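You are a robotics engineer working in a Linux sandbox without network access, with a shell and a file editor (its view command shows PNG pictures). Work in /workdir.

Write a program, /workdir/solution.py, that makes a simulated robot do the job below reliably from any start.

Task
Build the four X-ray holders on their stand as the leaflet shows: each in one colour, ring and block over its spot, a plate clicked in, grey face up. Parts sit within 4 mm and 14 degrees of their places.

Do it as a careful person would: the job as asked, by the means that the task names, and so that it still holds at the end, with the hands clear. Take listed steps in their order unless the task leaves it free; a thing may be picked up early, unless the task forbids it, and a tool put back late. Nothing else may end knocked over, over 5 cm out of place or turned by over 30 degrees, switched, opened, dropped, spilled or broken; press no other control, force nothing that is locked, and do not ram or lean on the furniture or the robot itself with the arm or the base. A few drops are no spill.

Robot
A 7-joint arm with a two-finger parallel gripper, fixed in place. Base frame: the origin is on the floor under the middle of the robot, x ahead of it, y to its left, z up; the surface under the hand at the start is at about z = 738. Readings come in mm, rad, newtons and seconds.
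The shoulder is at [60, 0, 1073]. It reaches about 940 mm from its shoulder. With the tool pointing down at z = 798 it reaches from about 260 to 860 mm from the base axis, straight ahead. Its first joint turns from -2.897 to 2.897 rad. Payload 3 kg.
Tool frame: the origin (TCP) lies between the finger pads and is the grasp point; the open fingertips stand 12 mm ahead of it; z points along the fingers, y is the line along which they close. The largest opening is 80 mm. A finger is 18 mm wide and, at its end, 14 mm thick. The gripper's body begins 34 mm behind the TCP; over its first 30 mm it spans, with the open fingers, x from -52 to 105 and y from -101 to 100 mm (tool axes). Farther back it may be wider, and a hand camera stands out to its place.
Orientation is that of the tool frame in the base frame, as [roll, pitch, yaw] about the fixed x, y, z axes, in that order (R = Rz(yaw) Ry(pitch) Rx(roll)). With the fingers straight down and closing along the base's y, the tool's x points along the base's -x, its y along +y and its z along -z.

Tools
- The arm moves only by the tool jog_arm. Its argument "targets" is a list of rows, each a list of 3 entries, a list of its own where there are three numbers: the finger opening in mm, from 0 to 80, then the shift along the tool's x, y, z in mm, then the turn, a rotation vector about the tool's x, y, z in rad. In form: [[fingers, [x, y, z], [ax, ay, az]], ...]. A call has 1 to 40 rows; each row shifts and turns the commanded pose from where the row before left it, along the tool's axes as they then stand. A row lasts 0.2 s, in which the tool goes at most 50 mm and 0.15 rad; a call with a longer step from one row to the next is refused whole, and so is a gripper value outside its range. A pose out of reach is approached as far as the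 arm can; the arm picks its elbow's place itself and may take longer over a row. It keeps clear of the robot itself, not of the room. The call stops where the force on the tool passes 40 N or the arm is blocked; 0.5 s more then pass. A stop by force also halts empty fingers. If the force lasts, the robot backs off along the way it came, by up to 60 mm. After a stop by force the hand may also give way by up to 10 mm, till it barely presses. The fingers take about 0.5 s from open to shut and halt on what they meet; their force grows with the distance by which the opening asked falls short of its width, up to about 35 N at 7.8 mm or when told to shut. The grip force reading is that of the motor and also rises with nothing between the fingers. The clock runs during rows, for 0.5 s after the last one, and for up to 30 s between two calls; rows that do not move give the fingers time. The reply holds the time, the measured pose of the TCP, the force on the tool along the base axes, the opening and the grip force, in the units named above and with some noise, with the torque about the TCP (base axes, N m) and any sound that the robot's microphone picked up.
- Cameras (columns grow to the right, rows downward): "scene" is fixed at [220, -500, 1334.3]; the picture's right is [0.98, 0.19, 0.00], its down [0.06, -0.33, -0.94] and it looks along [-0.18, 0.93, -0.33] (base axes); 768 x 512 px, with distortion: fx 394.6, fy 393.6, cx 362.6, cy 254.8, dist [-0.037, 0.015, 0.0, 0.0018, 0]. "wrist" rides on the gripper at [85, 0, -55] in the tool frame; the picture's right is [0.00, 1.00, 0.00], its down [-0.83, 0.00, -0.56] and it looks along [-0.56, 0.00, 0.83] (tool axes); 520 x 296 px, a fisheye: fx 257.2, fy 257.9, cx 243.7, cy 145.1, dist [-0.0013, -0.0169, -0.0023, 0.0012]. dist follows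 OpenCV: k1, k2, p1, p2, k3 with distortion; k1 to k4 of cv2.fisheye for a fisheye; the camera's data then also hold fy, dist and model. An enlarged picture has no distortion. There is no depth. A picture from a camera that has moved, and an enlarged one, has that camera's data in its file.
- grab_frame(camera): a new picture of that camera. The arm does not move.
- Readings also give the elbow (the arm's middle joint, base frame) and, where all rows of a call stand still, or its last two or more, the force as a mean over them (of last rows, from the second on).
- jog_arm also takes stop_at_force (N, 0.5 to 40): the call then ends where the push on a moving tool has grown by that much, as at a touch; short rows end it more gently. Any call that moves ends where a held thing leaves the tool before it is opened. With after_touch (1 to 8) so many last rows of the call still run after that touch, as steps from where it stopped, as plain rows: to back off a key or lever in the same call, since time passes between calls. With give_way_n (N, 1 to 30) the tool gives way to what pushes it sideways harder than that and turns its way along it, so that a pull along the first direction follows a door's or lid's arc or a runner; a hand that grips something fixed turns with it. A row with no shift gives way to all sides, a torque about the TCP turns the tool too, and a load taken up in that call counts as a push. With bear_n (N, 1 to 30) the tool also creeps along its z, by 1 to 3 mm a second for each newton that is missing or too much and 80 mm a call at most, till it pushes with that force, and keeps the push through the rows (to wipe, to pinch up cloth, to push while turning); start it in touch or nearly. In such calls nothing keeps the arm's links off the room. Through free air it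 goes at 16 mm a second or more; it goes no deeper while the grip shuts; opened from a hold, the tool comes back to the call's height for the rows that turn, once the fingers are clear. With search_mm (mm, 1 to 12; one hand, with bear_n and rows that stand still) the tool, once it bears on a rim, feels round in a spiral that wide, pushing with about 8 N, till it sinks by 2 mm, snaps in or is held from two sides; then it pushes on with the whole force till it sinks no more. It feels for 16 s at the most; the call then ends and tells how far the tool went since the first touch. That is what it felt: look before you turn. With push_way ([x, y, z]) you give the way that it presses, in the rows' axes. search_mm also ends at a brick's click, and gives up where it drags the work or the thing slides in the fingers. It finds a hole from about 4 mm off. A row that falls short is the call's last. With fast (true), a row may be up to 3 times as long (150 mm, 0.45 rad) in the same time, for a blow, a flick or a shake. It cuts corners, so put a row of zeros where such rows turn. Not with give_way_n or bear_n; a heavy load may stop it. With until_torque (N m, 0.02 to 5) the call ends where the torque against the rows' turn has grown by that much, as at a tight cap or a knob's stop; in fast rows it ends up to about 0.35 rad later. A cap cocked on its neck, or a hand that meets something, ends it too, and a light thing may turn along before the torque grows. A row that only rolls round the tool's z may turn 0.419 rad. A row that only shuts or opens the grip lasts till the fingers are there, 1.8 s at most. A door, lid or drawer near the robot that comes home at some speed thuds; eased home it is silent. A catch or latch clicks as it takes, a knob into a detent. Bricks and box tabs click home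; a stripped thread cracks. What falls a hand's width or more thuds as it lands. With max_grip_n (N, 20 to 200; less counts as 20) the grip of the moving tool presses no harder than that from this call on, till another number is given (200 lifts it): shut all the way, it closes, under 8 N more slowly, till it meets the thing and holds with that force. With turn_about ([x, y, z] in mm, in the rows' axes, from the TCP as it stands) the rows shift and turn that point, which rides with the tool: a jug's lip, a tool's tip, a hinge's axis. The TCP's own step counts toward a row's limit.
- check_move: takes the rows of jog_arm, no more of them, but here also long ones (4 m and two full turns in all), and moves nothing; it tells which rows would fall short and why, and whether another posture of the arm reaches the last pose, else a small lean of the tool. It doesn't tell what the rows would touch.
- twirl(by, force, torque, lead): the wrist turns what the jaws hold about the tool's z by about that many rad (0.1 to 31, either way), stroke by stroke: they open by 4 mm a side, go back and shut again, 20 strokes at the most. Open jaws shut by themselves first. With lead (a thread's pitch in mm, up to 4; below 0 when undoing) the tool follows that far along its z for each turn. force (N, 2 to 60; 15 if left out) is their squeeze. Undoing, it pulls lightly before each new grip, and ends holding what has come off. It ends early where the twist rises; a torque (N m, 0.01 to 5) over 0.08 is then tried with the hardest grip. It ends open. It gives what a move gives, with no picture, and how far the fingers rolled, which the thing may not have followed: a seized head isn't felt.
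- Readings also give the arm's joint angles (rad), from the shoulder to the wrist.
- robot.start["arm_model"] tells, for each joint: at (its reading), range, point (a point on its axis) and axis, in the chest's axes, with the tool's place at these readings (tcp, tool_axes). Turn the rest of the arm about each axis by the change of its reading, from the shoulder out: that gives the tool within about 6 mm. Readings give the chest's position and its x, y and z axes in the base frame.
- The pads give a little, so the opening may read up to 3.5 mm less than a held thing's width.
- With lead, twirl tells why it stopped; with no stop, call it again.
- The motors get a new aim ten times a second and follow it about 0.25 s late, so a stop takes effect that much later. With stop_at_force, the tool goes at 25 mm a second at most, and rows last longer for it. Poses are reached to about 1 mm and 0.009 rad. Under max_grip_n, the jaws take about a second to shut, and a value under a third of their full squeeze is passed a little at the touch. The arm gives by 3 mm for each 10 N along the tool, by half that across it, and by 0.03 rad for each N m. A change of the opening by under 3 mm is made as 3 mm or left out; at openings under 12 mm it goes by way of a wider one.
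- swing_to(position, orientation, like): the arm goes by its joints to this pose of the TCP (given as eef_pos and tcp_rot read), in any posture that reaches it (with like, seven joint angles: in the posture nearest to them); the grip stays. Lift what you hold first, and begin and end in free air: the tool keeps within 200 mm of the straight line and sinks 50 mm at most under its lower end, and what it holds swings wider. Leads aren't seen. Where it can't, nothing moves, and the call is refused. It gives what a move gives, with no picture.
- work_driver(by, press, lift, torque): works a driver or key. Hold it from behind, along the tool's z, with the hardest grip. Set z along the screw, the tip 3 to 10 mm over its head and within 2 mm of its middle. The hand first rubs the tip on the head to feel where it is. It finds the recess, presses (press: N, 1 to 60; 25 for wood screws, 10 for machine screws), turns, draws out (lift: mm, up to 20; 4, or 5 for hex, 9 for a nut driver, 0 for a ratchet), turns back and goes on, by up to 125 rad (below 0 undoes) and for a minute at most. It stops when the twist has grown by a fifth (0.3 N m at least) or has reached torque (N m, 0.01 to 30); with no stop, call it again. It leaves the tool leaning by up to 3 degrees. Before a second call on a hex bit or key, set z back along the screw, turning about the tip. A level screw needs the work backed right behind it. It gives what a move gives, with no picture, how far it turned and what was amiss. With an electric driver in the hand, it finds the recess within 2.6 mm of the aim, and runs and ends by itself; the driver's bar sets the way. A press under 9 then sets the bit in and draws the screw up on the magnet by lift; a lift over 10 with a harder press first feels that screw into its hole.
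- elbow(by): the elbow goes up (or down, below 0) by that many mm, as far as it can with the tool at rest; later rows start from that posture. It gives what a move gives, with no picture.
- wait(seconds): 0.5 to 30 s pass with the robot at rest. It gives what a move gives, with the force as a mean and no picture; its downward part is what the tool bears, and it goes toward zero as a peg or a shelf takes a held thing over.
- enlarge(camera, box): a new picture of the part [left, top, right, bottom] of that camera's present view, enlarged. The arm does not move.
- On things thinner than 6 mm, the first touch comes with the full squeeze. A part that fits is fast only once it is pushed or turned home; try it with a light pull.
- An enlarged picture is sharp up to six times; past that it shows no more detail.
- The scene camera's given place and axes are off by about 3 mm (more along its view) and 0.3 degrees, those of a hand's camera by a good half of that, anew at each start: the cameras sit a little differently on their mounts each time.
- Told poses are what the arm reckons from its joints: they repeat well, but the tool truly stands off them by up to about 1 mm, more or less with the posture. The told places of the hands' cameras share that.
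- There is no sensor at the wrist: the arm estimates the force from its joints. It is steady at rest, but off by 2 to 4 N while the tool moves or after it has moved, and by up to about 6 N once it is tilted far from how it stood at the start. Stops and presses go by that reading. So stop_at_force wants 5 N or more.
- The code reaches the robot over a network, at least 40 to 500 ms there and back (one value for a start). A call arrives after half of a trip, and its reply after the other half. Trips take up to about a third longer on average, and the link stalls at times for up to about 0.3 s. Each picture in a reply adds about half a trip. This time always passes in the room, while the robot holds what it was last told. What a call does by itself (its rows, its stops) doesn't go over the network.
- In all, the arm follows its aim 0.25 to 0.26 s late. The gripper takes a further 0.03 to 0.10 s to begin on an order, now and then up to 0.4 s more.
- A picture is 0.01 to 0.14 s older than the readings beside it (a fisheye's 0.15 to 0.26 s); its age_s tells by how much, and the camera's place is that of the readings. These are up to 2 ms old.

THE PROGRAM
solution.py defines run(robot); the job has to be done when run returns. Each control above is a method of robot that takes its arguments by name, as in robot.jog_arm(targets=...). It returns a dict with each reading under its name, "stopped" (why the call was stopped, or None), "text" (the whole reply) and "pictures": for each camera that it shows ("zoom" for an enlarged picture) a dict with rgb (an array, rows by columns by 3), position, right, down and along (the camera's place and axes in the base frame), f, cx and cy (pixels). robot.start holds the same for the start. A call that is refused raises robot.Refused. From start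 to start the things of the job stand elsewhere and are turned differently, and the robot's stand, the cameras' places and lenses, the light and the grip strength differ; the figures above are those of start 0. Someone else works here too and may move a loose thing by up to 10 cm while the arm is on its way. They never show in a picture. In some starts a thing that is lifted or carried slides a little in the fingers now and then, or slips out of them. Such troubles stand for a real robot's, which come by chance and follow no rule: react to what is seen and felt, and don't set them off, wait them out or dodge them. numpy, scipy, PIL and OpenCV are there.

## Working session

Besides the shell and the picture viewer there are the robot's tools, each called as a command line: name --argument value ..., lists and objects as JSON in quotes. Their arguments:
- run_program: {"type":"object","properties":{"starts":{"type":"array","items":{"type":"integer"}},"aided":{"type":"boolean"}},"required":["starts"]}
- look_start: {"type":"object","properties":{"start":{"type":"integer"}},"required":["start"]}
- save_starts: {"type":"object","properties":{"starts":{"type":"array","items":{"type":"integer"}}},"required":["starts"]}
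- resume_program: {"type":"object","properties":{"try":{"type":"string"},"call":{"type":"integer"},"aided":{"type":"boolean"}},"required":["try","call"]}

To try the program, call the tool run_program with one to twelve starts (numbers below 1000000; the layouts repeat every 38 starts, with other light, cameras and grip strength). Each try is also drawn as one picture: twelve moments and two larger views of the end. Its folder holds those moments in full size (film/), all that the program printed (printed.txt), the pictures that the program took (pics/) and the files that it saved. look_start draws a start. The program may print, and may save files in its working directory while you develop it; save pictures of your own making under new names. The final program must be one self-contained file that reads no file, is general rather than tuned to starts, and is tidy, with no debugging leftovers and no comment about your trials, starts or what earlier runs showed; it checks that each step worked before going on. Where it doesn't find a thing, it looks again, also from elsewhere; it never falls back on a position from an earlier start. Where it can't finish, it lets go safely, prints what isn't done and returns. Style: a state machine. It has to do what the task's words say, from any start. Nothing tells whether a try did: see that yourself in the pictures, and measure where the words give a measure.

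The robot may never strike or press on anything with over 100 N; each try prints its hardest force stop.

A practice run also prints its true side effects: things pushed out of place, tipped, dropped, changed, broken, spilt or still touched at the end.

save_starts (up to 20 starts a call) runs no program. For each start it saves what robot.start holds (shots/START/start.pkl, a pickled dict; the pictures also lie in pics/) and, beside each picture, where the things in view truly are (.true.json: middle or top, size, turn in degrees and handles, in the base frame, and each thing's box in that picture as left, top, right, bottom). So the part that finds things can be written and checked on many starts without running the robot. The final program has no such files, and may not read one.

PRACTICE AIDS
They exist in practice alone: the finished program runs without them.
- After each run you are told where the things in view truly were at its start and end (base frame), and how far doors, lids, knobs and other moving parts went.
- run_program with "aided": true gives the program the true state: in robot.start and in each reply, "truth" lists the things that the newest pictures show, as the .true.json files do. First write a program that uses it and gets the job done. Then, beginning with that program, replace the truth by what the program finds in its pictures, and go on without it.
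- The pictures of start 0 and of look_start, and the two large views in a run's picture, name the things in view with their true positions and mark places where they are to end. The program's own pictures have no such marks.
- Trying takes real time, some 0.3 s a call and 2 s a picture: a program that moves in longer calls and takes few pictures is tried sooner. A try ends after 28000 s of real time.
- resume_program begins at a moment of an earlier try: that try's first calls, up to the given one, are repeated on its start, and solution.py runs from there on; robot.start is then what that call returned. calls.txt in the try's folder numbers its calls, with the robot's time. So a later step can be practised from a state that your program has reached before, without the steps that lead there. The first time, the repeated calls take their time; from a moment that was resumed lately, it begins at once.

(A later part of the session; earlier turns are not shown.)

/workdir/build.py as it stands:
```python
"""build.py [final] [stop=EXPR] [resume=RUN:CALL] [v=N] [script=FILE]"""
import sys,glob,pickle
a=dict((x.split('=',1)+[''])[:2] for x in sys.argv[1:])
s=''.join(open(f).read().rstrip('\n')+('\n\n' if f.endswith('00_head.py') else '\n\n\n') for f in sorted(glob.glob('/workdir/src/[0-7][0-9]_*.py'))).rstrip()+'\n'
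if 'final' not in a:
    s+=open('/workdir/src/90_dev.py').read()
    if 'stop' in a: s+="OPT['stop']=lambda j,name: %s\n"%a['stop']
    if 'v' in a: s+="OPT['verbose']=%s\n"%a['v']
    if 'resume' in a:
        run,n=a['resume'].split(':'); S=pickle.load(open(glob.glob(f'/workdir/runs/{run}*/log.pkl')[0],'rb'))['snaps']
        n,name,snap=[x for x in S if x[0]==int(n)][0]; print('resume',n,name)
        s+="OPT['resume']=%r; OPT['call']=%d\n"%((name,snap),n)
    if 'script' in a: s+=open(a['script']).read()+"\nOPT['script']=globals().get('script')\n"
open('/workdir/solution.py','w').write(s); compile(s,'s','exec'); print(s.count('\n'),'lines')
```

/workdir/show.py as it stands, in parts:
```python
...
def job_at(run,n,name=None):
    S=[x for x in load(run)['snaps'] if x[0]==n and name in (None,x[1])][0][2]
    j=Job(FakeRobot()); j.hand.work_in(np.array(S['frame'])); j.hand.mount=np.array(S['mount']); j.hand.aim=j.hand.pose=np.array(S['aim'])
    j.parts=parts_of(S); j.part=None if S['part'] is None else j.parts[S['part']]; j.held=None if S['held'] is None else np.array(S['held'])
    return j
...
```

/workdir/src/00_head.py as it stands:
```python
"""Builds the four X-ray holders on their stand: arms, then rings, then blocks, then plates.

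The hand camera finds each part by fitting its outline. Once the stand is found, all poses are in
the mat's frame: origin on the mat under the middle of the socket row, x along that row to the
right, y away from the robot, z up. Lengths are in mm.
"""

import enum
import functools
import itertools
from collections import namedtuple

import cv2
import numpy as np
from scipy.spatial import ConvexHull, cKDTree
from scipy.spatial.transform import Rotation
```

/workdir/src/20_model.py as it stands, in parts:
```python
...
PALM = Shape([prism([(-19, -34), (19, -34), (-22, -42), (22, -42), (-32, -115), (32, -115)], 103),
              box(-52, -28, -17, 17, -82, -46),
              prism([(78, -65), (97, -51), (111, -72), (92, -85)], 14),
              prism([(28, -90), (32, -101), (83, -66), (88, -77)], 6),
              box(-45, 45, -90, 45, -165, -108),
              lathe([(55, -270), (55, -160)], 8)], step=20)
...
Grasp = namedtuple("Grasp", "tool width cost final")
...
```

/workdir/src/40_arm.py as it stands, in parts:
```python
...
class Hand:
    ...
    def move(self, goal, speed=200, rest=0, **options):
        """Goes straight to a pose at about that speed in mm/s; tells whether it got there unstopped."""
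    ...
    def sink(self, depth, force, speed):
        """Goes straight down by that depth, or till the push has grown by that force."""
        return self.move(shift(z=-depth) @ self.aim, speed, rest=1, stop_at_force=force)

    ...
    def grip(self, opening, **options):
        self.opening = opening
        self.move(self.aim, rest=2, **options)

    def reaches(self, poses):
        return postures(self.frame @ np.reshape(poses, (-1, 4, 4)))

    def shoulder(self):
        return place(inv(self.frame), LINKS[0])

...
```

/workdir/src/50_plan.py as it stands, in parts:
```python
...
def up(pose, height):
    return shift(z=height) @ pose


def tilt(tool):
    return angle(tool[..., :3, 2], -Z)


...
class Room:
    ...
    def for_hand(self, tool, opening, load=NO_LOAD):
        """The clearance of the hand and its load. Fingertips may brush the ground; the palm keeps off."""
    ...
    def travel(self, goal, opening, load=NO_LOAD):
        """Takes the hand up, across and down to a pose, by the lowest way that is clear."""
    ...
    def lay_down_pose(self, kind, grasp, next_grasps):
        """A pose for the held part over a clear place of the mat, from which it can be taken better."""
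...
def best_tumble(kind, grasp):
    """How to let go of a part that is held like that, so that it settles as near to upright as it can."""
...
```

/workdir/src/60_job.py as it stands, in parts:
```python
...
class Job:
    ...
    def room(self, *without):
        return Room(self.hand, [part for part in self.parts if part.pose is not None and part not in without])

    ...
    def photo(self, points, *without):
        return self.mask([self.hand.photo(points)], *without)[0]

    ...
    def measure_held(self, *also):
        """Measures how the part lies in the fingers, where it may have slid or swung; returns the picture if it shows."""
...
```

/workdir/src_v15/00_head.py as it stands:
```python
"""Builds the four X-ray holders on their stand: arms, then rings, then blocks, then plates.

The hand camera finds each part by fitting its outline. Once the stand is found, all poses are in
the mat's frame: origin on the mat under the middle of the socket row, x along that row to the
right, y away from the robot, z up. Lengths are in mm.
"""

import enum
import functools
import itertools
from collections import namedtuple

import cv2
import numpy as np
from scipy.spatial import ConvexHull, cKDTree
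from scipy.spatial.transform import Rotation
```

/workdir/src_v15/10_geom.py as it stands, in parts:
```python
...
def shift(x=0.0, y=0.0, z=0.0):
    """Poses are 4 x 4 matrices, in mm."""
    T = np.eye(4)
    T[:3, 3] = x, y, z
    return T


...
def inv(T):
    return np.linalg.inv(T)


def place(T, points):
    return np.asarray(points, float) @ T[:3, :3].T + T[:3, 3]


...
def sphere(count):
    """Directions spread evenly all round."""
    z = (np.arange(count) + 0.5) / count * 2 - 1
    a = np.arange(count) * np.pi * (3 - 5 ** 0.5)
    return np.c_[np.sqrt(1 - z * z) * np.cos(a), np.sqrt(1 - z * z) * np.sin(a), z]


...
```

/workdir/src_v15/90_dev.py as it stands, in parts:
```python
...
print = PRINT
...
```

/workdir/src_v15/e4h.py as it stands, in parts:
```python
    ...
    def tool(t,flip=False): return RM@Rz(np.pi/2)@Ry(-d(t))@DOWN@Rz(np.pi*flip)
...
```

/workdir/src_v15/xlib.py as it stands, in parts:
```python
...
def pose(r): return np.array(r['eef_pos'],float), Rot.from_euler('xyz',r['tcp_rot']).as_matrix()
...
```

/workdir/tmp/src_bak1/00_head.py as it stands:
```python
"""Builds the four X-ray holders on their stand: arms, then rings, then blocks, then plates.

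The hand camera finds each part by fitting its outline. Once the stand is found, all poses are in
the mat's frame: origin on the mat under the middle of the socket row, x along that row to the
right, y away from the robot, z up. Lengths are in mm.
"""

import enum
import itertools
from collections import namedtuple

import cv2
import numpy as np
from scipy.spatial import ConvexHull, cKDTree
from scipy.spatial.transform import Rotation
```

```bash
cd /workdir && cat > tmp/t.py <<'E'
from show import *
np.set_printoptions(precision=2,suppress=True,linewidth=200)
for n in (149,338):
    j=job_at('022',n,'PLAN'); part=j.part; room=j.room(part); print(j.hand.shoulder())
    for g in part.kind.grasps:
        T=part.pose@g.tool
        if tilt(T)<50 and g.cost<7:
            print(g.width,g.cost,place(g.tool,5*Z),g.tool[:3,2],g.tool[:3,0],'tilt %.0f'%tilt(T),j.hand.reaches(T)[1],'room %.1f %.1f'%(room.for_hand(T,g.width+2),room.for_hand(T,g.width+5)), 'palm z %.0f'%place(T,PALM.corners)[:,2].min())
E
./py tmp/t.py | awk 'NR%2==1' | head -70
```

```text
[   4.33 -775.9   318.17]
12 2 [-6.3   0.    6.25] [0.87 0.   0.5 ] [-0.5   0.    0.87] tilt 35 [ True] room -7.8 -7.8 palm z 7
12 2 [-6.49  0.    6.84] [0.99 0.   0.1 ] [-0.1   0.    0.99] tilt 21 [ True] room -12.9 -12.9 palm z 19
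12 2 [-6.43  0.    7.46] [ 0.95  0.   -0.31] [0.31 0.   0.95] tilt 26 [ True] room -12.5 -12.5 palm z 13
12 4 [-3.51  0.    8.34] [0.74 0.   0.67] [-0.67  0.    0.74] tilt 46 [ True] room -14.1 -14.1 palm z -4
12 4 [-3.1   0.    7.62] [0.95 0.   0.31] [-0.31  0.    0.95] tilt 26 [ True] room -15.5 -15.5 palm z 10
12 4 [-3.01  0.    6.79] [ 0.99  0.   -0.1 ] [0.1  0.   0.99] tilt 21 [ True] room -13.9 -13.9 palm z 15
12 4 [-3.27  0.    6.  ] [ 0.87  0.   -0.5 ] [0.5  0.   0.87] tilt 35 [ True] room -15.2 -15.2 palm z 4
12 2 [-6.43  0.    7.46] [ 0.95  0.   -0.31] [-0.31  0.   -0.95] tilt 26 [ True] room -12.5 -12.5 palm z 13
12 2 [-6.49  0.    6.84] [0.99 0.   0.1 ] [ 0.1   0.   -0.99] tilt 21 [ True] room -12.9 -12.9 palm z 19
12 2 [-6.3   0.    6.25] [0.87 0.   0.5 ] [ 0.5   0.   -0.87] tilt 35 [ True] room -7.8 -7.8 palm z 7
12 4 [-3.27  0.    6.  ] [ 0.87  0.   -0.5 ] [-0.5   0.   -0.87] tilt 35 [ True] room -15.2 -15.2 palm z 4
12 4 [-3.01  0.    6.79] [ 0.99  0.   -0.1 ] [-0.1   0.   -0.99] tilt 21 [ True] room -13.9 -13.9 palm z 15
12 4 [-3.1   0.    7.62] [0.95 0.   0.31] [ 0.31  0.   -0.95] tilt 26 [ True] room -15.5 -15.5 palm z 10
12 4 [-3.51  0.    8.34] [0.74 0.   0.67] [ 0.67  0.   -0.74] tilt 46 [ True] room -14.2 -14.2 palm z -11
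12 2 [-6.3   0.   15.25] [0.87 0.   0.5 ] [-0.5   0.    0.87] tilt 35 [ True] room -13.6 -13.6 palm z 7
12 2 [-6.49  0.   15.84] [0.99 0.   0.1 ] [-0.1   0.    0.99] tilt 21 [ True] room -13.7 -13.7 palm z 19
12 4 [-3.51  0.   17.34] [0.74 0.   0.67] [-0.67  0.    0.74] tilt 46 [ True] room -11.5 -11.5 palm z -4
12 4 [-3.1   0.   16.62] [0.95 0.   0.31] [-0.31  0.    0.95] tilt 26 [ True] room -17.6 -17.6 palm z 10
12 4 [-3.01  0.   15.79] [ 0.99  0.   -0.1 ] [0.1  0.   0.99] tilt 21 [ True] room -11.9 -11.9 palm z 15
12 2 [-6.49  0.   15.84] [0.99 0.   0.1 ] [ 0.1   0.   -0.99] tilt 21 [ True] room -13.7 -13.7 palm z 19
12 2 [-6.3   0.   15.25] [0.87 0.   0.5 ] [ 0.5   0.   -0.87] tilt 35 [ True] room -13.6 -13.6 palm z 7
12 4 [-3.01  0.   15.79] [ 0.99  0.   -0.1 ] [-0.1   0.   -0.99] tilt 21 [ True] room -11.9 -11.9 palm z 15
12 4 [-3.1   0.   16.62] [0.95 0.   0.31] [ 0.31  0.   -0.95] tilt 26 [ True] room -17.6 -17.6 palm z 10
12 4 [-3.51  0.   17.34] [0.74 0.   0.67] [ 0.67  0.   -0.74] tilt 46 [ True] room -13.9 -13.9 palm z -11
12 2 [3.7  0.   6.25] [0.87 0.   0.5 ] [-0.5   0.    0.87] tilt 35 [ True] room -10.7 -10.7 palm z -3
12 2 [3.51 0.   6.84] [0.99 0.   0.1 ] [-0.1   0.    0.99] tilt 21 [ True] room -20.6 -20.6 palm z 9
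12 2 [3.57 0.   7.46] [ 0.95  0.   -0.31] [0.31 0.   0.95] tilt 26 [ True] room -18.0 -18.0 palm z 4
12 4 [6.73 0.   8.  ] [0.87 0.   0.5 ] [-0.5   0.    0.87] tilt 35 [ True] room -13.0 -13.0 palm z -6
12 4 [6.99 0.   7.21] [0.99 0.   0.1 ] [-0.1   0.    0.99] tilt 21 [ True] room -23.4 -23.4 palm z 6
12 4 [6.9  0.   6.38] [ 0.95  0.   -0.31] [0.31 0.   0.95] tilt 26 [ True] room -19.9 -19.9 palm z 1
12 2 [3.51 0.   7.16] [ 0.99  0.   -0.1 ] [-0.1   0.   -0.99] tilt 21 [ True] room -18.1 -18.1 palm z 9
12 2 [3.57 0.   6.54] [0.95 0.   0.31] [ 0.31  0.   -0.95] tilt 26 [ True] room -17.3 -17.3 palm z 4
12 2 [3.89 0.   6.  ] [0.74 0.   0.67] [ 0.67  0.   -0.74] tilt 46 [ True] room -21.3 -21.3 palm z -18
12 4 [6.99 0.   6.79] [ 0.99  0.   -0.1 ] [-0.1   0.   -0.99] tilt 21 [ True] room -20.2 -20.2 palm z 6
12 4 [6.9  0.   7.62] [0.95 0.   0.31] [ 0.31  0.   -0.95] tilt 26 [ True] room -18.8 -18.8 palm z 1
12 4 [6.49 0.   8.34] [0.74 0.   0.67] [ 0.67  0.   -0.74] tilt 46 [ True] room -23.3 -23.3 palm z -20
12 2 [ 3.7   0.   15.25] [0.87 0.   0.5 ] [-0.5   0.    0.87] tilt 35 [ True] room -16.3 -16.3 palm z -3
12 2 [ 3.51  0.   15.84] [0.99 0.   0.1 ] [-0.1   0.    0.99] tilt 21 [ True] room -19.9 -19.9 palm z 9
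12 4 [ 6.49  0.   17.34] [0.74 0.   0.67] [-0.67  0.    0.74] tilt 46 [ True] room -16.0 -16.0 palm z -13
12 4 [ 6.9   0.   16.62] [0.95 0.   0.31] [-0.31  0.    0.95] tilt 26 [ True] room -23.6 -23.6 palm z 1
12 4 [ 6.99  0.   15.79] [ 0.99  0.   -0.1 ] [0.1  0.   0.99] tilt 21 [ True] room -19.9 -19.9 palm z 6
12 2 [ 3.51  0.   15.84] [0.99 0.   0.1 ] [ 0.1   0.   -0.99] tilt 21 [ True] room -19.9 -19.9 palm z 9
12 2 [ 3.7   0.   15.25] [0.87 0.   0.5 ] [ 0.5   0.   -0.87] tilt 35 [ True] room -16.3 -16.3 palm z -3
12 4 [ 6.99  0.   15.79] [ 0.99  0.   -0.1 ] [-0.1   0.   -0.99] tilt 21 [ True] room -19.9 -19.9 palm z 6
12 4 [ 6.9   0.   16.62] [0.95 0.   0.31] [ 0.31  0.   -0.95] tilt 26 [ True] room -23.6 -23.6 palm z 1
12 4 [ 6.49  0.   17.34] [0.74 0.   0.67] [ 0.67  0.   -0.74] tilt 46 [ True] room -23.2 -23.2 palm z -20
12 2 [-3.57  0.    7.46] [-0.95  0.   -0.31] [ 0.31  0.   -0.95] tilt 26 [ True] room -16.6 -16.6 palm z 5
12 2 [-3.51  0.    6.84] [-0.99  0.    0.1 ] [-0.1   0.   -0.99] tilt 20 [ True] room -4.3 -4.3 palm z 10
12 2 [-3.7   0.    6.25] [-0.87  0.    0.5 ] [-0.5   0.   -0.87] tilt 35 [ True] room -6.1 -6.6 palm z -2
12 4 [-6.9   0.    6.38] [-0.95  0.   -0.31] [ 0.31  0.   -0.95] tilt 26 [ True] room -15.9 -15.9 palm z 1
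12 4 [-6.99  0.    7.21] [-0.99  0.    0.1 ] [-0.1   0.   -0.99] tilt 20 [ True] room -6.7 -7.2 palm z 7
12 4 [-6.73  0.    8.  ] [-0.87  0.    0.5 ] [-0.5   0.   -0.87] tilt 35 [ True] room -9.0 -9.5 palm z -5
12 2 [-3.89  0.    6.  ] [-0.74  0.    0.67] [0.67 0.   0.74] tilt 46 [False] room -12.9 -12.9 palm z -10
12 2 [-3.57  0.    6.54] [-0.95  0.    0.31] [0.31 0.   0.95] tilt 26 [ True] room -4.9 -5.4 palm z 4
12 2 [-3.51  0.    7.16] [-0.99  0.   -0.1 ] [-0.1   0.    0.99] tilt 20 [ True] room -5.1 -5.1 palm z 10
12 4 [-6.49  0.    8.34] [-0.74  0.    0.67] [0.67 0.   0.74] tilt 46 [False] room -15.4 -15.4 palm z -12
12 4 [-6.9   0.    7.62] [-0.95  0.    0.31] [0.31 0.   0.95] tilt 26 [ True] room -8.1 -8.6 palm z 1
12 4 [-6.99  0.    6.79] [-0.99  0.   -0.1 ] [-0.1   0.    0.99] tilt 20 [ True] room -6.7 -7.2 palm z 7
12 2 [-3.51  0.   16.16] [-0.99  0.   -0.1 ] [ 0.1   0.   -0.99] tilt 20 [ True] room -16.6 -16.6 palm z 10
12 2 [-3.57  0.   15.54] [-0.95  0.    0.31] [-0.31  0.   -0.95] tilt 26 [ True] room -4.9 -5.4 palm z 4
12 2 [-3.89  0.   15.  ] [-0.74  0.    0.67] [-0.67  0.   -0.74] tilt 46 [False] room -20.7 -20.7 palm z -18
12 4 [-6.99  0.   16.21] [-0.99  0.    0.1 ] [-0.1   0.   -0.99] tilt 20 [ True] room -6.7 -7.2 palm z 7
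12 4 [-6.73  0.   17.  ] [-0.87  0.    0.5 ] [-0.5   0.   -0.87] tilt 35 [ True] room -9.0 -9.5 palm z -5
12 2 [-3.89  0.   15.  ] [-0.74  0.    0.67] [0.67 0.   0.74] tilt 46 [False] room -12.9 -12.9 palm z -10
12 2 [-3.57  0.   15.54] [-0.95  0.    0.31] [0.31 0.   0.95] tilt 26 [ True] room -4.9 -5.4 palm z 4
12 2 [-3.51  0.   16.16] [-0.99  0.   -0.1 ] [-0.1   0.    0.99] tilt 20 [ True] room -11.1 -11.1 palm z 10
12 4 [-6.73  0.   17.  ] [-0.87  0.    0.5 ] [0.5  0.   0.87] tilt 35 [ True] room -9.0 -9.5 palm z -5
12 4 [-6.99  0.   16.21] [-0.99  0.    0.1 ] [0.1  0.   0.99] tilt 20 [ True] room -6.7 -7.2 palm z 7
12 2 [6.3  0.   7.75] [-0.87  0.   -0.5 ] [ 0.5   0.   -0.87] tilt 35 [ True] room -16.6 -16.6 palm z 7
```

```bash
cd /workdir && cat > tmp/s.py <<'E'
def script(j):
    hand=j.hand; part=j.part; room=j.room(part)
    def see(tag):
        p=j.photo(hand.pose[:3,3]+60*sphere(30),part)
        t=[t for t in hand.robot.truth if t['name'].startswith('orange') and t['name'].endswith('block')]
        print(tag,hand.pose[:3,3],hand.push,[(place(inv(hand.frame),t['centre']).round(1),t['tilt']) for t in t])
    j.measure_held(); g=Grasp(inv(j.held),12,0,False); print(best_tumble(part.kind,g))
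    pose=room.lay_down_pose(part.kind,g,j.grasps)
    room.travel(up(pose@inv(j.held),25),0,place(j.held,part.kind.coarse)); see('above')
    hand.sink(25,6,20); see('sunk')
    hand.grip(22); see('open')
    for k in range(4): hand.move(hand.aim@shift(z=-7),50); see('back')
E
python3 build.py resume=022:134 script=tmp/s.py
```

```text
resume 134 LAY_DOWN
1664 lines
```

resume_program --try "022_start1" --call 134 --aided true

```text
start 1: the program ran to its end; ended at 227 s after 2 calls; force stops 0; side effects: holder block orange is still touched; picture: runs/023_start1/film.png
truly, at the start (base frame, mm): teal collared arm middle [571.0, 393.0, 816.0], turned -57.0 degrees; teal aiming ring middle [806.0, 238.0, 762.0], turned -57.0 degrees; teal holder block middle [760.0, 127.0, 760.0], turned 9.0 degrees; orange collared arm middle [508.0, 353.0, 816.0], turned -57.0 degrees; orange aiming ring middle [512.0, 643.0, 762.0], turned -46.0 degrees; orange holder block middle [533.0, 178.0, 759.0], turned 178.0 degrees; purple collared arm middle [536.0, 448.0, 816.0], turned -57.0 degrees; purple aiming ring middle [902.0, 97.0, 752.0], turned 180.0 degrees; purple holder block middle [488.0, 506.0, 760.0], turned -99.0 degrees; green collared arm middle [472.0, 408.0, 816.0], turned -57.0 degrees; green aiming ring middle [582.0, 588.0, 762.0], turned -57.0 degrees; green holder block middle [430.0, 589.0, 760.0], turned -179.0 degrees; sleeved plate middle [619.0, 317.0, 764.0], turned -57.0 degrees; sleeved plate middle [552.0, 274.0, 764.0], turned -57.0 degrees; sleeved plate middle [660.0, 254.0, 764.0], turned -57.0 degrees; sleeved plate middle [592.0, 211.0, 764.0], turned -57.0 degrees
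truly, at the end (base frame, mm): teal collared arm middle [571.0, 393.0, 816.0], turned -57.0 degrees; teal aiming ring middle [806.0, 238.0, 762.0], turned -57.0 degrees; teal holder block middle [760.0, 127.0, 760.0], turned 9.0 degrees; orange collared arm middle [508.0, 353.0, 816.0], turned -57.0 degrees; orange aiming ring middle [512.0, 643.0, 762.0], turned -46.0 degrees; orange holder block middle [700.0, 111.0, 810.0], turned -122.0 degrees; purple collared arm middle [536.0, 448.0, 816.0], turned -57.0 degrees; purple aiming ring middle [902.0, 97.0, 752.0], turned 180.0 degrees; purple holder block middle [488.0, 506.0, 760.0], turned -99.0 degrees; green collared arm middle [472.0, 408.0, 816.0], turned -57.0 degrees; green aiming ring middle [582.0, 588.0, 762.0], turned -57.0 degrees; green holder block middle [430.0, 589.0, 760.0], turned -179.0 degrees; sleeved plate middle [619.0, 317.0, 764.0], turned -57.0 degrees; sleeved plate middle [552.0, 274.0, 764.0], turned -57.0 degrees; sleeved plate middle [660.0, 254.0, 764.0], turned -57.0 degrees; sleeved plate middle [592.0, 211.0, 764.0], turned -57.0 degrees
Tumble(cost=np.float64(41.51333177123168), down=array([ 0.34, -0.19, -0.92]), landing=array([-0.  , -0.49, -0.87]), drop=np.float64(4.284848285330788))
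Traceback (most recent call last):
  File "solution.py", line 1640, in run
    if OPT.get('script'): OPT['script'](JOB)
                          ~~~~~~~~~~~~~^^^^^
  File "solution.py", line 1659, in script
    room.travel(up(pose@inv(j.held),25),0,place(j.held,part.kind.coarse)); see('above')
                   ~~~~^~~~~~~~~~~~
ValueError: matmul: Input operand 0 does not have enough dimensions (has 0, gufunc core with signature (n?,k),(k,m?)->(n?,m?) requires 1)
```

```bash
cd /workdir && ./py show.py 023 1-8 4 0.6 raw
```

```text
Traceback (most recent call last):
  File "/workdir/show.py", line 30, in <module>
    show(load(a[1])['log'],idx,int(a[3]) if len(a)>3 else 3,float(a[4]) if len(a)>4 else 1,len(a)>5)
    ~~~~^^^^^^^^^^^^^^^^^^^^^^^^^^^^^^^^^^^^^^^^^^^^^^^^^^^^^^^^^^^^^^^^^^^^^^^^^^^^^^^^^^^^^^^^^^^^
  File "/workdir/show.py", line 20, in show
    e=L[i]; p=pic_of(e); best={}
      ~^^^
IndexError: list index out of range
```

View /workdir/tmp/a.png

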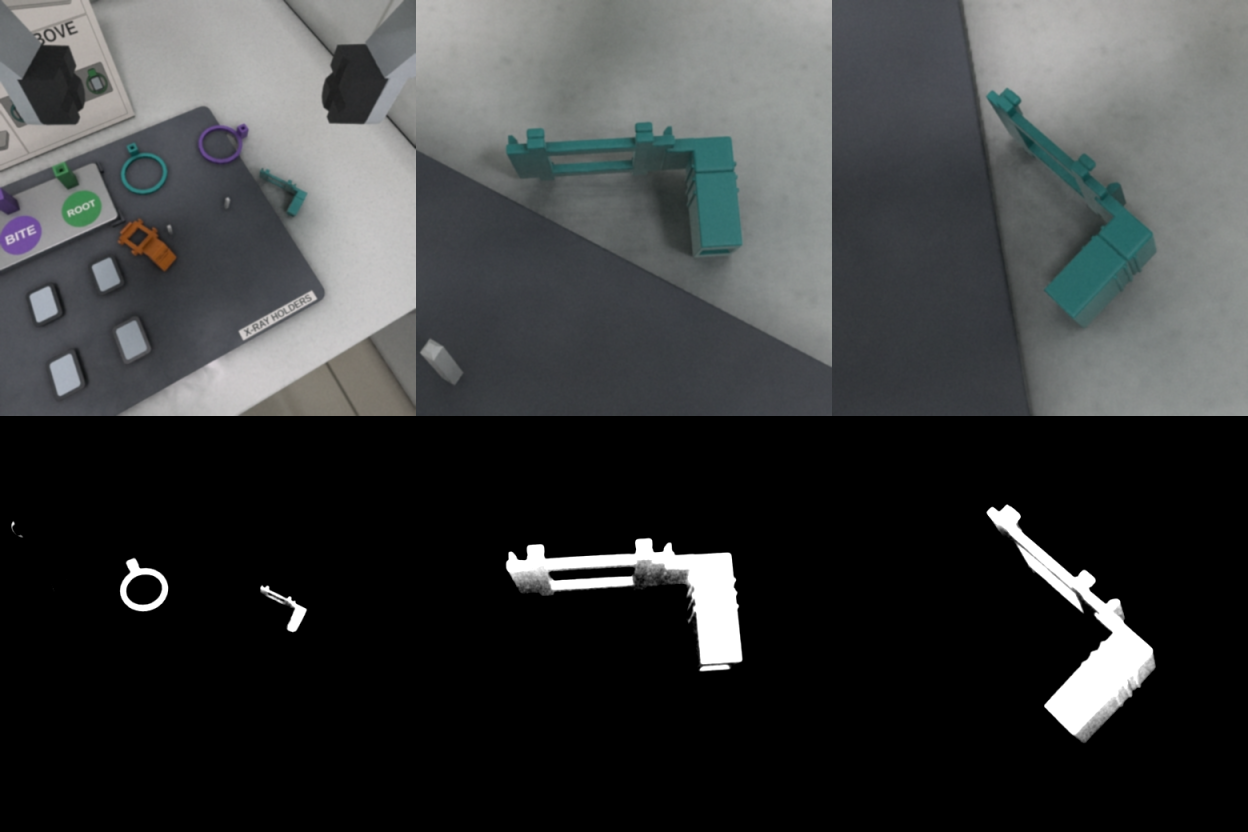

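```bash
cd /workdir && ls && wc -l src/* && cat src/00_head.py src/10_geom.py src/20_model.py
```

```text
build.py
chain.py
dev.py
dev2.py
drops.py
ed.py
evsurvey.py
mk.sh
mont.py
pics
py
runs
shots
show.py
showlog.py
solution.py
src
src_v15
start0
tmp
truth.py
   17 src/00_head.py
  178 src/10_geom.py
  210 src/20_model.py
  149 src/30_vision.py
  301 src/32_fit.py
  175 src/40_arm.py
  157 src/50_plan.py
  354 src/60_job.py
  106 src/90_dev.py
   18 src/e1.py
   40 src/e2.py
   12 src/e3.py
   36 src/e4.py
   19 src/e4h.py
    4 src/e5.py
   22 src/xkin.py
   67 src/xlib.py
 1865 total
"""Builds the four X-ray holders on their stand: arms, then rings, then blocks, then plates.

The hand camera finds each part by fitting its outline. Once the stand is found, all poses are in
the mat's frame: origin on the mat under the middle of the socket row, x along that row to the
right, y away from the robot, z up. Lengths are in mm.
"""

import enum
import functools
import itertools
from collections import namedtuple

import cv2
import numpy as np
from scipy.spatial import ConvexHull, cKDTree
from scipy.spatial.transform import Rotation

# ---------------------------------------------------------------- geometry

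X, Y, Z = np.eye(3)
rad = np.radians
norm = np.linalg.norm


def unit(v):
    return v / (norm(v, axis=-1, keepdims=True) + 1e-12)


def shift(x=0.0, y=0.0, z=0.0):
    """Poses are 4 x 4 matrices, in mm."""
    T = np.eye(4)
    T[:3, 3] = x, y, z
    return T


def turn(vector):
    T = np.eye(4)
    T[:3, :3] = cv2.Rodrigues(np.array(vector, float))[0]
    return T


def inv(T):
    return np.linalg.inv(T)


def place(T, points):
    return np.asarray(points, float) @ T[:3, :3].T + T[:3, 3]


def rotvec(T):
    return Rotation.from_matrix(T[:3, :3]).as_rotvec()


def nudge(step):
    """The pose of a shift (first three numbers) and a turn (last three)."""
    return shift(*step[:3]) @ turn(step[3:6])


def twist(T):
    return np.r_[T[:3, 3], rotvec(T)]


def about(point, T):
    """The motion T, taken about a point."""
    return shift(*point) @ T @ shift(*-np.asarray(point, float))


def apart(A, B, point=(0, 0, 0)):
    """How far two poses differ: mm at a point of the body, and degrees."""
    return norm(place(A, point) - place(B, point)), np.degrees(norm(rotvec(inv(A) @ B)))


def angle(a, b):
    """Degrees between unit vectors."""
    return np.degrees(np.arccos(np.clip(np.sum(a * b, -1), -1, 1)))


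def between(A, B, s):
    return A @ nudge(twist(inv(A) @ B) * s)


def tip_onto(a, b):
    """The shortest turn that takes direction a to direction b."""
    axis = np.cross(a, b)
    if norm(axis) < 1e-9:
        axis = np.cross(a, X if abs(a[0]) < 0.9 else Y) * 1e-10
    return turn(axis / norm(axis) * np.arctan2(norm(axis), np.dot(a, b)))


def box(x0, x1, y0, y1, z0, z1):
    return np.array([(x, y, z) for x in (x0, x1) for y in (y0, y1) for z in (z0, z1)], float)


def lathe(profile, sides=24, at=(0, 0)):
    """The corners of a body turned about z; the profile lists (radius, z)."""
    a = (np.arange(sides) + 0.5) * 2 * np.pi / sides
    return np.vstack([np.c_[at[0] + r * np.cos(a), at[1] + r * np.sin(a), z + 0 * a] for r, z in profile])


def slab(half_x, half_y, corner, z0, z1):
    """The corners of a flat box with rounded corners."""
    points = lathe([(corner, z0), (corner, z1)], 20)
    return points + np.sign(points) * [half_x - corner, half_y - corner, 0]


def hoop(inner, outer, height, centre_y, sides=36):
    points = lathe([(inner, 0), (outer, 0), (inner, height), (outer, height)], sides, (0, centre_y))
    points = points.reshape(4, sides, 3)
    return [np.vstack([points[:, k - 1], points[:, k]]) for k in range(sides)]


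def skin(pieces, step):
    """Points on the faces of convex pieces, about a step apart."""
    points = list(pieces)
    for piece in pieces:
        for a, b, c in piece[ConvexHull(piece).simplices]:
            s, t = np.meshgrid(*(np.linspace(0, 1, int(1.5 * norm(e - a) / step) + 2) for e in (b, c)))
            inside = s + t <= 1
            points.append(a + np.outer(s[inside], b - a) + np.outer(t[inside], c - a))
    points = np.vstack(points)
    return points[np.unique((points / step).round(), axis=0, return_index=True)[1]]


def sphere(count):
    """Directions spread evenly all round."""
    z = (np.arange(count) + 0.5) / count * 2 - 1
    a = np.arange(count) * np.pi * (3 - 5 ** 0.5)
    return np.c_[np.sqrt(1 - z * z) * np.cos(a), np.sqrt(1 - z * z) * np.sin(a), z]


class Shape:
    """A rigid body made of convex pieces, with points sampled along its edges."""

    def __init__(self, pieces, step=1.5, per_edge=1):
        self.pieces = pieces
        self.corners = np.vstack(pieces)
        self.middle = (self.corners.min(0) + self.corners.max(0)) / 2
        self.radius = norm(self.corners - self.middle, axis=1).max()
        planes, ends, shares, faces, first = [], [], [], [], 0
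        for piece in pieces:
            hull = ConvexHull(piece)
            planes.append(np.unique(hull.equations.round(5), axis=0))
            for i, neighbours in enumerate(hull.neighbors):
                for k, j in enumerate(neighbours):
                    normals = hull.equations[[i, j], :3]
                    if j < i or normals[0] @ normals[1] > 0.9999:
                        continue
                    a, b = np.delete(hull.simplices[i], k)
                    count = max(per_edge, round(norm(piece[a] - piece[b]) / step))
                    ends += [(first + a, first + b)] * count
                    shares += list((np.arange(count) + 0.5) / count)
                    faces += [normals] * count
            first += len(piece)
        self.planes = np.vstack(planes)
        self.starts = np.cumsum([0] + [len(p) for p in planes[:-1]])
        self.ends, self.shares, self.faces = np.array(ends), np.array(shares)[:, None], np.array(faces)
        a, b = self.corners[self.ends.T]
        self.points, self.tangents = a + (b - a) * self.shares, unit(b - a)

    def hit(self, eye, points):
        """Where the rays from the eye first meet the body: 1 is at the points, inf is nowhere."""
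        slope = (points - eye) @ self.planes[:, :3].T + 1e-12
        at = -(self.planes[:, :3] @ eye + self.planes[:, 3]) / slope
        enter = np.maximum.reduceat(np.where(slope < 0, at, 0), self.starts, axis=1)
        leave = np.minimum.reduceat(np.where(slope > 0, at, np.inf), self.starts, axis=1)
        return np.where(enter < leave, enter, np.inf).min(1)

    def distance(self, points):
        """A lower bound of the points' distances from the body; below 0 inside it."""
        over = points @ self.planes[:, :3].T + self.planes[:, 3]
        return np.maximum.reduceat(over, self.starts, axis=1).min(1)

    def outline(self, eye, margin=0.6):
        """The points of the outline as seen from the eye, and their outward directions."""
        sight = unit(self.points - eye)
        facing = np.einsum("nkj,nj->nk", self.faces, sight)
        on = facing[:, 0] * facing[:, 1] < 0
        points, out = self.points[on], unit(np.cross(self.tangents[on], sight[on]))
        out *= np.sign(np.einsum("nkj,nj->n", self.faces[on], out))[:, None]
        free = np.isinf(self.hit(eye, points + 0.03 * out))
        points, out = points[free], out[free]
        free = np.isinf(self.hit(eye, points + margin * out))
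        return points[free], out[free]


def hidden(bodies, eye, points):
    """Which points the bodies, each a shape and its pose, hide from the eye."""
    behind, sight = np.zeros(len(points), bool), unit(points - eye)
    for shape, pose in bodies:
        near = norm(np.cross(sight, place(pose, shape.middle) - eye), axis=1) < shape.radius
        if near.any():
            behind[near] |= shape.hit(place(inv(pose), eye), place(inv(pose), points[near])) < 1
    return behind


# ---------------------------------------------------------------- the hand, the mat and the parts

def prism(profile, half_width):
    """The corners of a body drawn along y; the profile lists (x, z)."""
    return np.array([(x, y, z) for x, z in profile for y in (-half_width, half_width)], float)


PAD_MIDDLE = 5.0
PAD_SPOTS = [(0, 6.5, 0), (0, 3, 2), (0, 9, 6), (0, 10.5, 14), (-7, 10, 18), (7, 10, 18), (-8, 11, 24), (8, 11, 24)]
FINGER = Shape([box(-9, 9, 0, 14.5, -6, 12),
                np.vstack([box(-9.5, 9.5, 8, 15, -7, -6), box(-11, 11, 12, 26, -34, -22)])], step=5)
PALM = Shape([prism([(-19, -34), (19, -34), (-22, -42), (22, -42), (-32, -115), (32, -115)], 103),
              box(-52, -28, -17, 17, -82, -46),
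              prism([(78, -65), (97, -51), (111, -72), (92, -85)], 14),
              prism([(28, -90), (32, -101), (83, -66), (88, -77)], 6),
              box(-45, 45, -90, 45, -165, -108),
              lathe([(55, -270), (55, -160)], 8)], step=20)

BENCH_Z, STAND_Z, SOCKET_Z, ARM_TOP_Z = -10.0, 14.0, 49.7, 139.0
SOCKETS_X = (-117.0, -39.0, 39.0, 117.0)
SPOT_Y, SPOT_RADIUS = -41.0, 25.0
SOCKET = box(-7.9, 7.9, -7.9, 7.9, STAND_Z, SOCKET_Z)
SPOT = lathe([(SPOT_RADIUS, STAND_Z - 0.05), (SPOT_RADIUS, STAND_Z)], 48, (0, SPOT_Y))
STATIONS = [Shape([SOCKET + x * X, SPOT + x * X], step=2.5) for x in SOCKETS_X]
ARM_CUPS = [np.array([x, y, 0.0]) for y in (-208, -133) for x in (-115, -50)]
PLATE_RESTS = [np.array([x, y, 0.0]) for y in (-213, -133) for x in (40, 115)]
PEGS = [np.array([x, -118, 0.0]) for x in (-285, -205, 205, 285)]
FIXTURES = Shape([box(-8, 8, -8, 8, 0, 22.5) + at for at in ARM_CUPS]
                 + [box(-10, 10, -15, 15, 0, 8.8) + at for at in PLATE_RESTS]
                 + [box(-2, 2, -2, 2, 0, 28) + at for at in PEGS], step=20)
LEAFLET_ZONE = np.vstack([box(-205, 250, 62, 64, -10, -9), box(-205, 250, 208, 240, 262, 263)])
TUB_ZONE = box(-590, -238, 56, 200, -10, 95)
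FIXED_POINTS = np.vstack([skin(FIXTURES.pieces, 3), skin([LEAFLET_ZONE, TUB_ZONE], 12)])
WALL_X = 570.0


def ground(points, margin=0.0):
    """The height of the bench, mat or stand under the points."""
    x, y = np.abs(points[..., 0]) - margin, points[..., 1]
    on_mat = (x < 337.5) & (np.abs(y + 113.5) - margin < 158.5)
    on_stand = (x < 155) & (np.abs(y + 28.5) - margin < 46)
    return np.where(on_stand, STAND_Z, np.where(on_mat, 0.0, BENCH_Z))


Grip = namedtuple("Grip", "point closing width cost leans", defaults=[None])
Grasp = namedtuple("Grasp", "tool width cost final")


class Kind:
    """One kind of part.

    pieces, weight_at, folds: its convex pieces, its centre of gravity and its symmetry about z.
    looks, under: the shapes seen in pictures, upright and upside down, each with its colour
        (None for the holder's own).
    seat, play: its place over the socket's foot, and how loosely it sits there.
    slack: how far a guess of its pose may be off, along and about its axes.
    lead, release, funnel: how high over the seat it enters and is let go, and how far off it may enter.
    grips: where the pads can hold it. Those to mount it by list the least, best and most degrees
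        by which the hand may lean toward the robot.
    push: the tool's pose and opening for pressing it home with the fingertips.
    bottom, back: it is easiest to take with these directions down and away from the robot.
    """

    def __init__(self, name, pieces, looks, seat, play, under=None, slack=(6, 6, 6, 0.3, 0.3, 0.3),
                 weight_at=(0, 0, 0), folds=1, lead=0, release=0, funnel=1.5, grips=(), push=None, bottom=-Z, back=Y):
        self.name, self.looks, self.under = name, looks, under or looks
        self.seat, self.play, self.slack = shift(*seat), play, slack
        self.lead, self.release, self.funnel = lead, release, funnel
        self.grips, self.push, self.bottom, self.back = grips, push, bottom, back
        self.solid = Shape(pieces, step=6)
        self.fine, self.coarse = skin(pieces, 1.4), skin(pieces, 3)
        self.symmetries = [turn(Z * 2 * np.pi * k / folds) for k in range(folds)]
        self.downs, self.landings, self.doubts, self.rests = find_rests(self.solid.corners - weight_at)

    def grasps(self):
        """The tool poses, in the part's axes, at which the pads hold it and nothing else touches it."""
        grasps = []
        for grip, side, (x, z, cost) in itertools.product(self.grips, (1, -1), PAD_SPOTS):
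            axes = shift(*grip.point)
            axes[:3, :3] = np.c_[side * np.cross(grip.closing, Z), -side * grip.closing, -Z]
            for lean in range(-180, 180, 6 if grip.leans else 12):
                tool = axes @ turn(-Y * rad(lean)) @ shift(-x, 0, -z)
                points = place(inv(tool), self.coarse)
                if all(finger_room(points, grip.width + gap) > 0.7 for gap in (2, 14)) and PALM.distance(points).min() > 4:
                    final = bool(grip.leans) and side == 1 and grip.leans[0] <= lean <= grip.leans[2]
                    off = 0.3 * abs(lean - grip.leans[1]) if final else 0
                    grasps.append(Grasp(tool, grip.width, grip.cost + cost + off, final))
        return grasps


def find_rests(corners):
    """How a body settles: directions that may point down, where each ends and how doubtful that is, and the usual ends."""
    downs = np.vstack([sphere(1500), unit(np.unique(ConvexHull(corners).equations.round(4), axis=0)[:, :3])])
    heights, neighbours = (downs @ corners.T).max(1), cKDTree(downs).query_ball_point(downs, 0.2)
    lower = np.array([near[heights[near].argmin()] for near in neighbours])
    for _ in range(6):
        lower = lower[lower]
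    doubts = np.array([(downs[lower[near]] @ downs[end] < 0.7).mean() for near, end in zip(neighbours, lower)])
    ends, counts = np.unique(lower[:1500], return_counts=True)
    return downs, downs[lower], doubts, list(downs[ends[counts > 50]])


def finger_room(points, opening):
    """The distance of points (in tool axes) from the fingers."""
    return FINGER.distance(np.c_[points[:, 0], np.abs(points[:, 1]) - opening / 2, points[:, 2]]).min(initial=99)


def socket_kind():
    return Kind("socket", [SOCKET, SPOT], [(Shape([SOCKET, SPOT]), None)], seat=(0, 0, 0),
                play=(1.5, 1.5, 0.2, 0.001, 0.001, 0.005), weight_at=(0, 0, 20))


def fingertips_at(point, lean=0):
    """The tool's pose with its fingertips on a point, or their near edge if it leans toward the robot."""
    return shift(*point) @ turn(Z * np.pi / 2) @ turn(Y * rad(180 - lean)) @ shift(-9 if lean else 0, 0, -12)


def arm_kind():
    collar = lathe([(4.3, 40.9), (5.7, 41.5), (6.35, 43), (6.35, 51.8), (5.7, 53.3), (4.3, 53.9)])
    shaft = np.vstack([box(-1.9, 1.9, -1.9, 1.9, 0, 123), box(-1, 1, -1, 1, 124, 125)])
    looks = [(Shape([collar], step=0.7, per_edge=2), None), (Shape([shaft], step=2.5, per_edge=6), "metal")]
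    grips = [Grip((0, 0, z), X, 4, (109 - z) / 4, (-20, 18, 96)) for z in (109, 94, 80, 68)]
    grips.append(Grip((0, 0, 47.5), X, 13, 5))
    return Kind("arm", [collar, shaft], looks, seat=(0, 0, STAND_Z), play=(0.5, 0.5, 0.3, 0.012, 0.012, 0.002),
                slack=(3, 3, 3, 0.06, 0.06, 0.002), weight_at=(0, 0, 60), folds=4, lead=SOCKET_Z - STAND_Z,
                funnel=3, grips=grips, push=(fingertips_at((4, 0, 125)), 0), bottom=Y, back=-Z)


def ring_kind():
    pieces = hoop(26.15, 31.05, 6, -36) + [box(-5.9, 5.9, -6, 6, 0, 18)]
    grips = [Grip((0, 1.5, 13.5), X, 12, 0, (-12, 15, 36)), Grip((0, 3.5, 9), X, 12, 4), Grip((0, 0, 13.5), Y, 12, 2)]
    for a in rad(np.arange(-240, 61, 30)):
        way = np.array([np.cos(a), np.sin(a), 0])
        grips.append(Grip(27.8 * way + [0, -36, 3], way, 6.5, 1))
    return Kind("ring", pieces, [(Shape(pieces, step=2), None)], seat=(0, 0, 67), play=(1, 1, 1, 0.05, 0.05, 0.1),
                weight_at=(0, -25, 4.7), lead=ARM_TOP_Z - 67, release=27, grips=grips,
                push=(fingertips_at((0, 1, 18), 42), 6))


def block_kind():
    low, top = 30.35, 33.0
    pieces = [box(-10.95, 10.95, -5.9, 5.9, 0, top), box(-10.95, 10.95, -12.5, -5, low, top),
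              box(-15, 15, -22.9, -11.5, low, top), box(-15, 15, -60.5, -49.1, low, top)]
    for s in (-1, 1):
        pieces.append(box(10 * s, 15 * s, -50, -22, low, top))
        pieces.append(np.array([(x, -36 + s * y, top + z) for x in (-9.05, 9.05)
                                for y, z in ((24.5, 0), (24.5, 4.8), (23.2, 4.8), (21.9, 2.8), (21.9, 0))]))
        for y in (-51.5, -20.5):
            pieces.append(box(14 * s, 19.45 * s, y - 2.4, y + 2.4, low, top))
            pieces.append(box(17.1 * s, 19.45 * s, y - 2.4, y + 2.4, top, top + 3))
    grips = [Grip((0, 1, 21), X, 22, 0, (-30, 6, 24)), Grip((0, 0, 7), X, 22, 2), Grip((0, -36, 31.7), X, 30, 6)]
    grips += [Grip((x, 0, z), Y, 12, 2) for x in (-5, 5) for z in (7, 16)]
    return Kind("block", pieces, [(Shape(pieces), None)], seat=(0, 0, 116.8), play=(1, 1, 0.3, 0.03, 0.03, 0.05),
                weight_at=(0, -10.5, 21), lead=ARM_TOP_Z - 116.8, grips=grips, push=(fingertips_at((0, 0, top)), 0),
                bottom=unit(np.array([0, -0.49, -0.87])))


def plate_kind():
    sleeve = slab(16.5, 21.5, 5, -1.5, 1.5)
    looks = [(Shape([slab(12.1, 17.1, 3.2, 1.5, 1.55)], step=0.7), "light")]
    grips = [Grip((0, 0, 0), X, 33, 0, (-6, 0, 24)), Grip((0, -12, 0), X, 33, 2), Grip((0, 12, 0), X, 33, 2),
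             Grip((0, 0, 0), Y, 43, 3)]
    return Kind("plate", [sleeve], looks, under=[(Shape([sleeve], step=0.7), "dark")], seat=(0, -36, 151.4),
                play=(2, 2, 2, 0.1, 0.1, 0.1), slack=(6, 6, 6, 0.1, 0.1, 0.3), folds=2, lead=5, funnel=0.7,
                grips=grips, push=(fingertips_at((0, 0, 1.5)), 0))


STATION = socket_kind()
ARM, RING, BLOCK, PLATE = STEPS = arm_kind(), ring_kind(), block_kind(), plate_kind()


class Part:
    """A part of the set, the part that it is mounted on, and what is known of it now."""

    def __init__(self, kind, colour, base=None, pose=None):
        self.kind, self.colour, self.base, self.pose = kind, colour, base, pose
        self.done = base is None
        self.pressed = kind is not PLATE
        self.tries = 0

    def __str__(self):
        return f"the {self.colour} holder's {self.kind.name}"

    def looks(self, pose):
        return [(shape, own or self.colour) for shape, own in (self.kind.looks if pose[2, 2] > 0 else self.kind.under)]

    def seat(self):
        return self.base.pose @ inv(self.base.kind.seat) @ self.kind.seat

    def middle(self):
        return place(self.pose, self.kind.solid.middle)

    def is_in_line(self):
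        """Whether it stands in or straight over its seat, turned the right way."""
        off, degrees = inv(self.seat()) @ self.pose, min(apart(self.seat(), self.pose @ s)[1] for s in self.kind.symmetries)
        return norm(off[:2, 3]) < 2.2 and off[2, 3] < self.kind.lead and degrees < 9

    def is_home(self):
        return self.is_in_line() and abs(self.pose[2, 3] - self.seat()[2, 3]) < (1.4 if self.kind is PLATE else 2.2)


def holder(colour, pose):
    """The socket at that pose and the four parts that are built up on it."""
    socket = Part(STATION, colour, pose=pose)
    arm = Part(ARM, colour, socket)
    block = Part(BLOCK, colour, arm)
    return [socket, arm, Part(RING, colour, arm), block, Part(PLATE, colour, block)]
```

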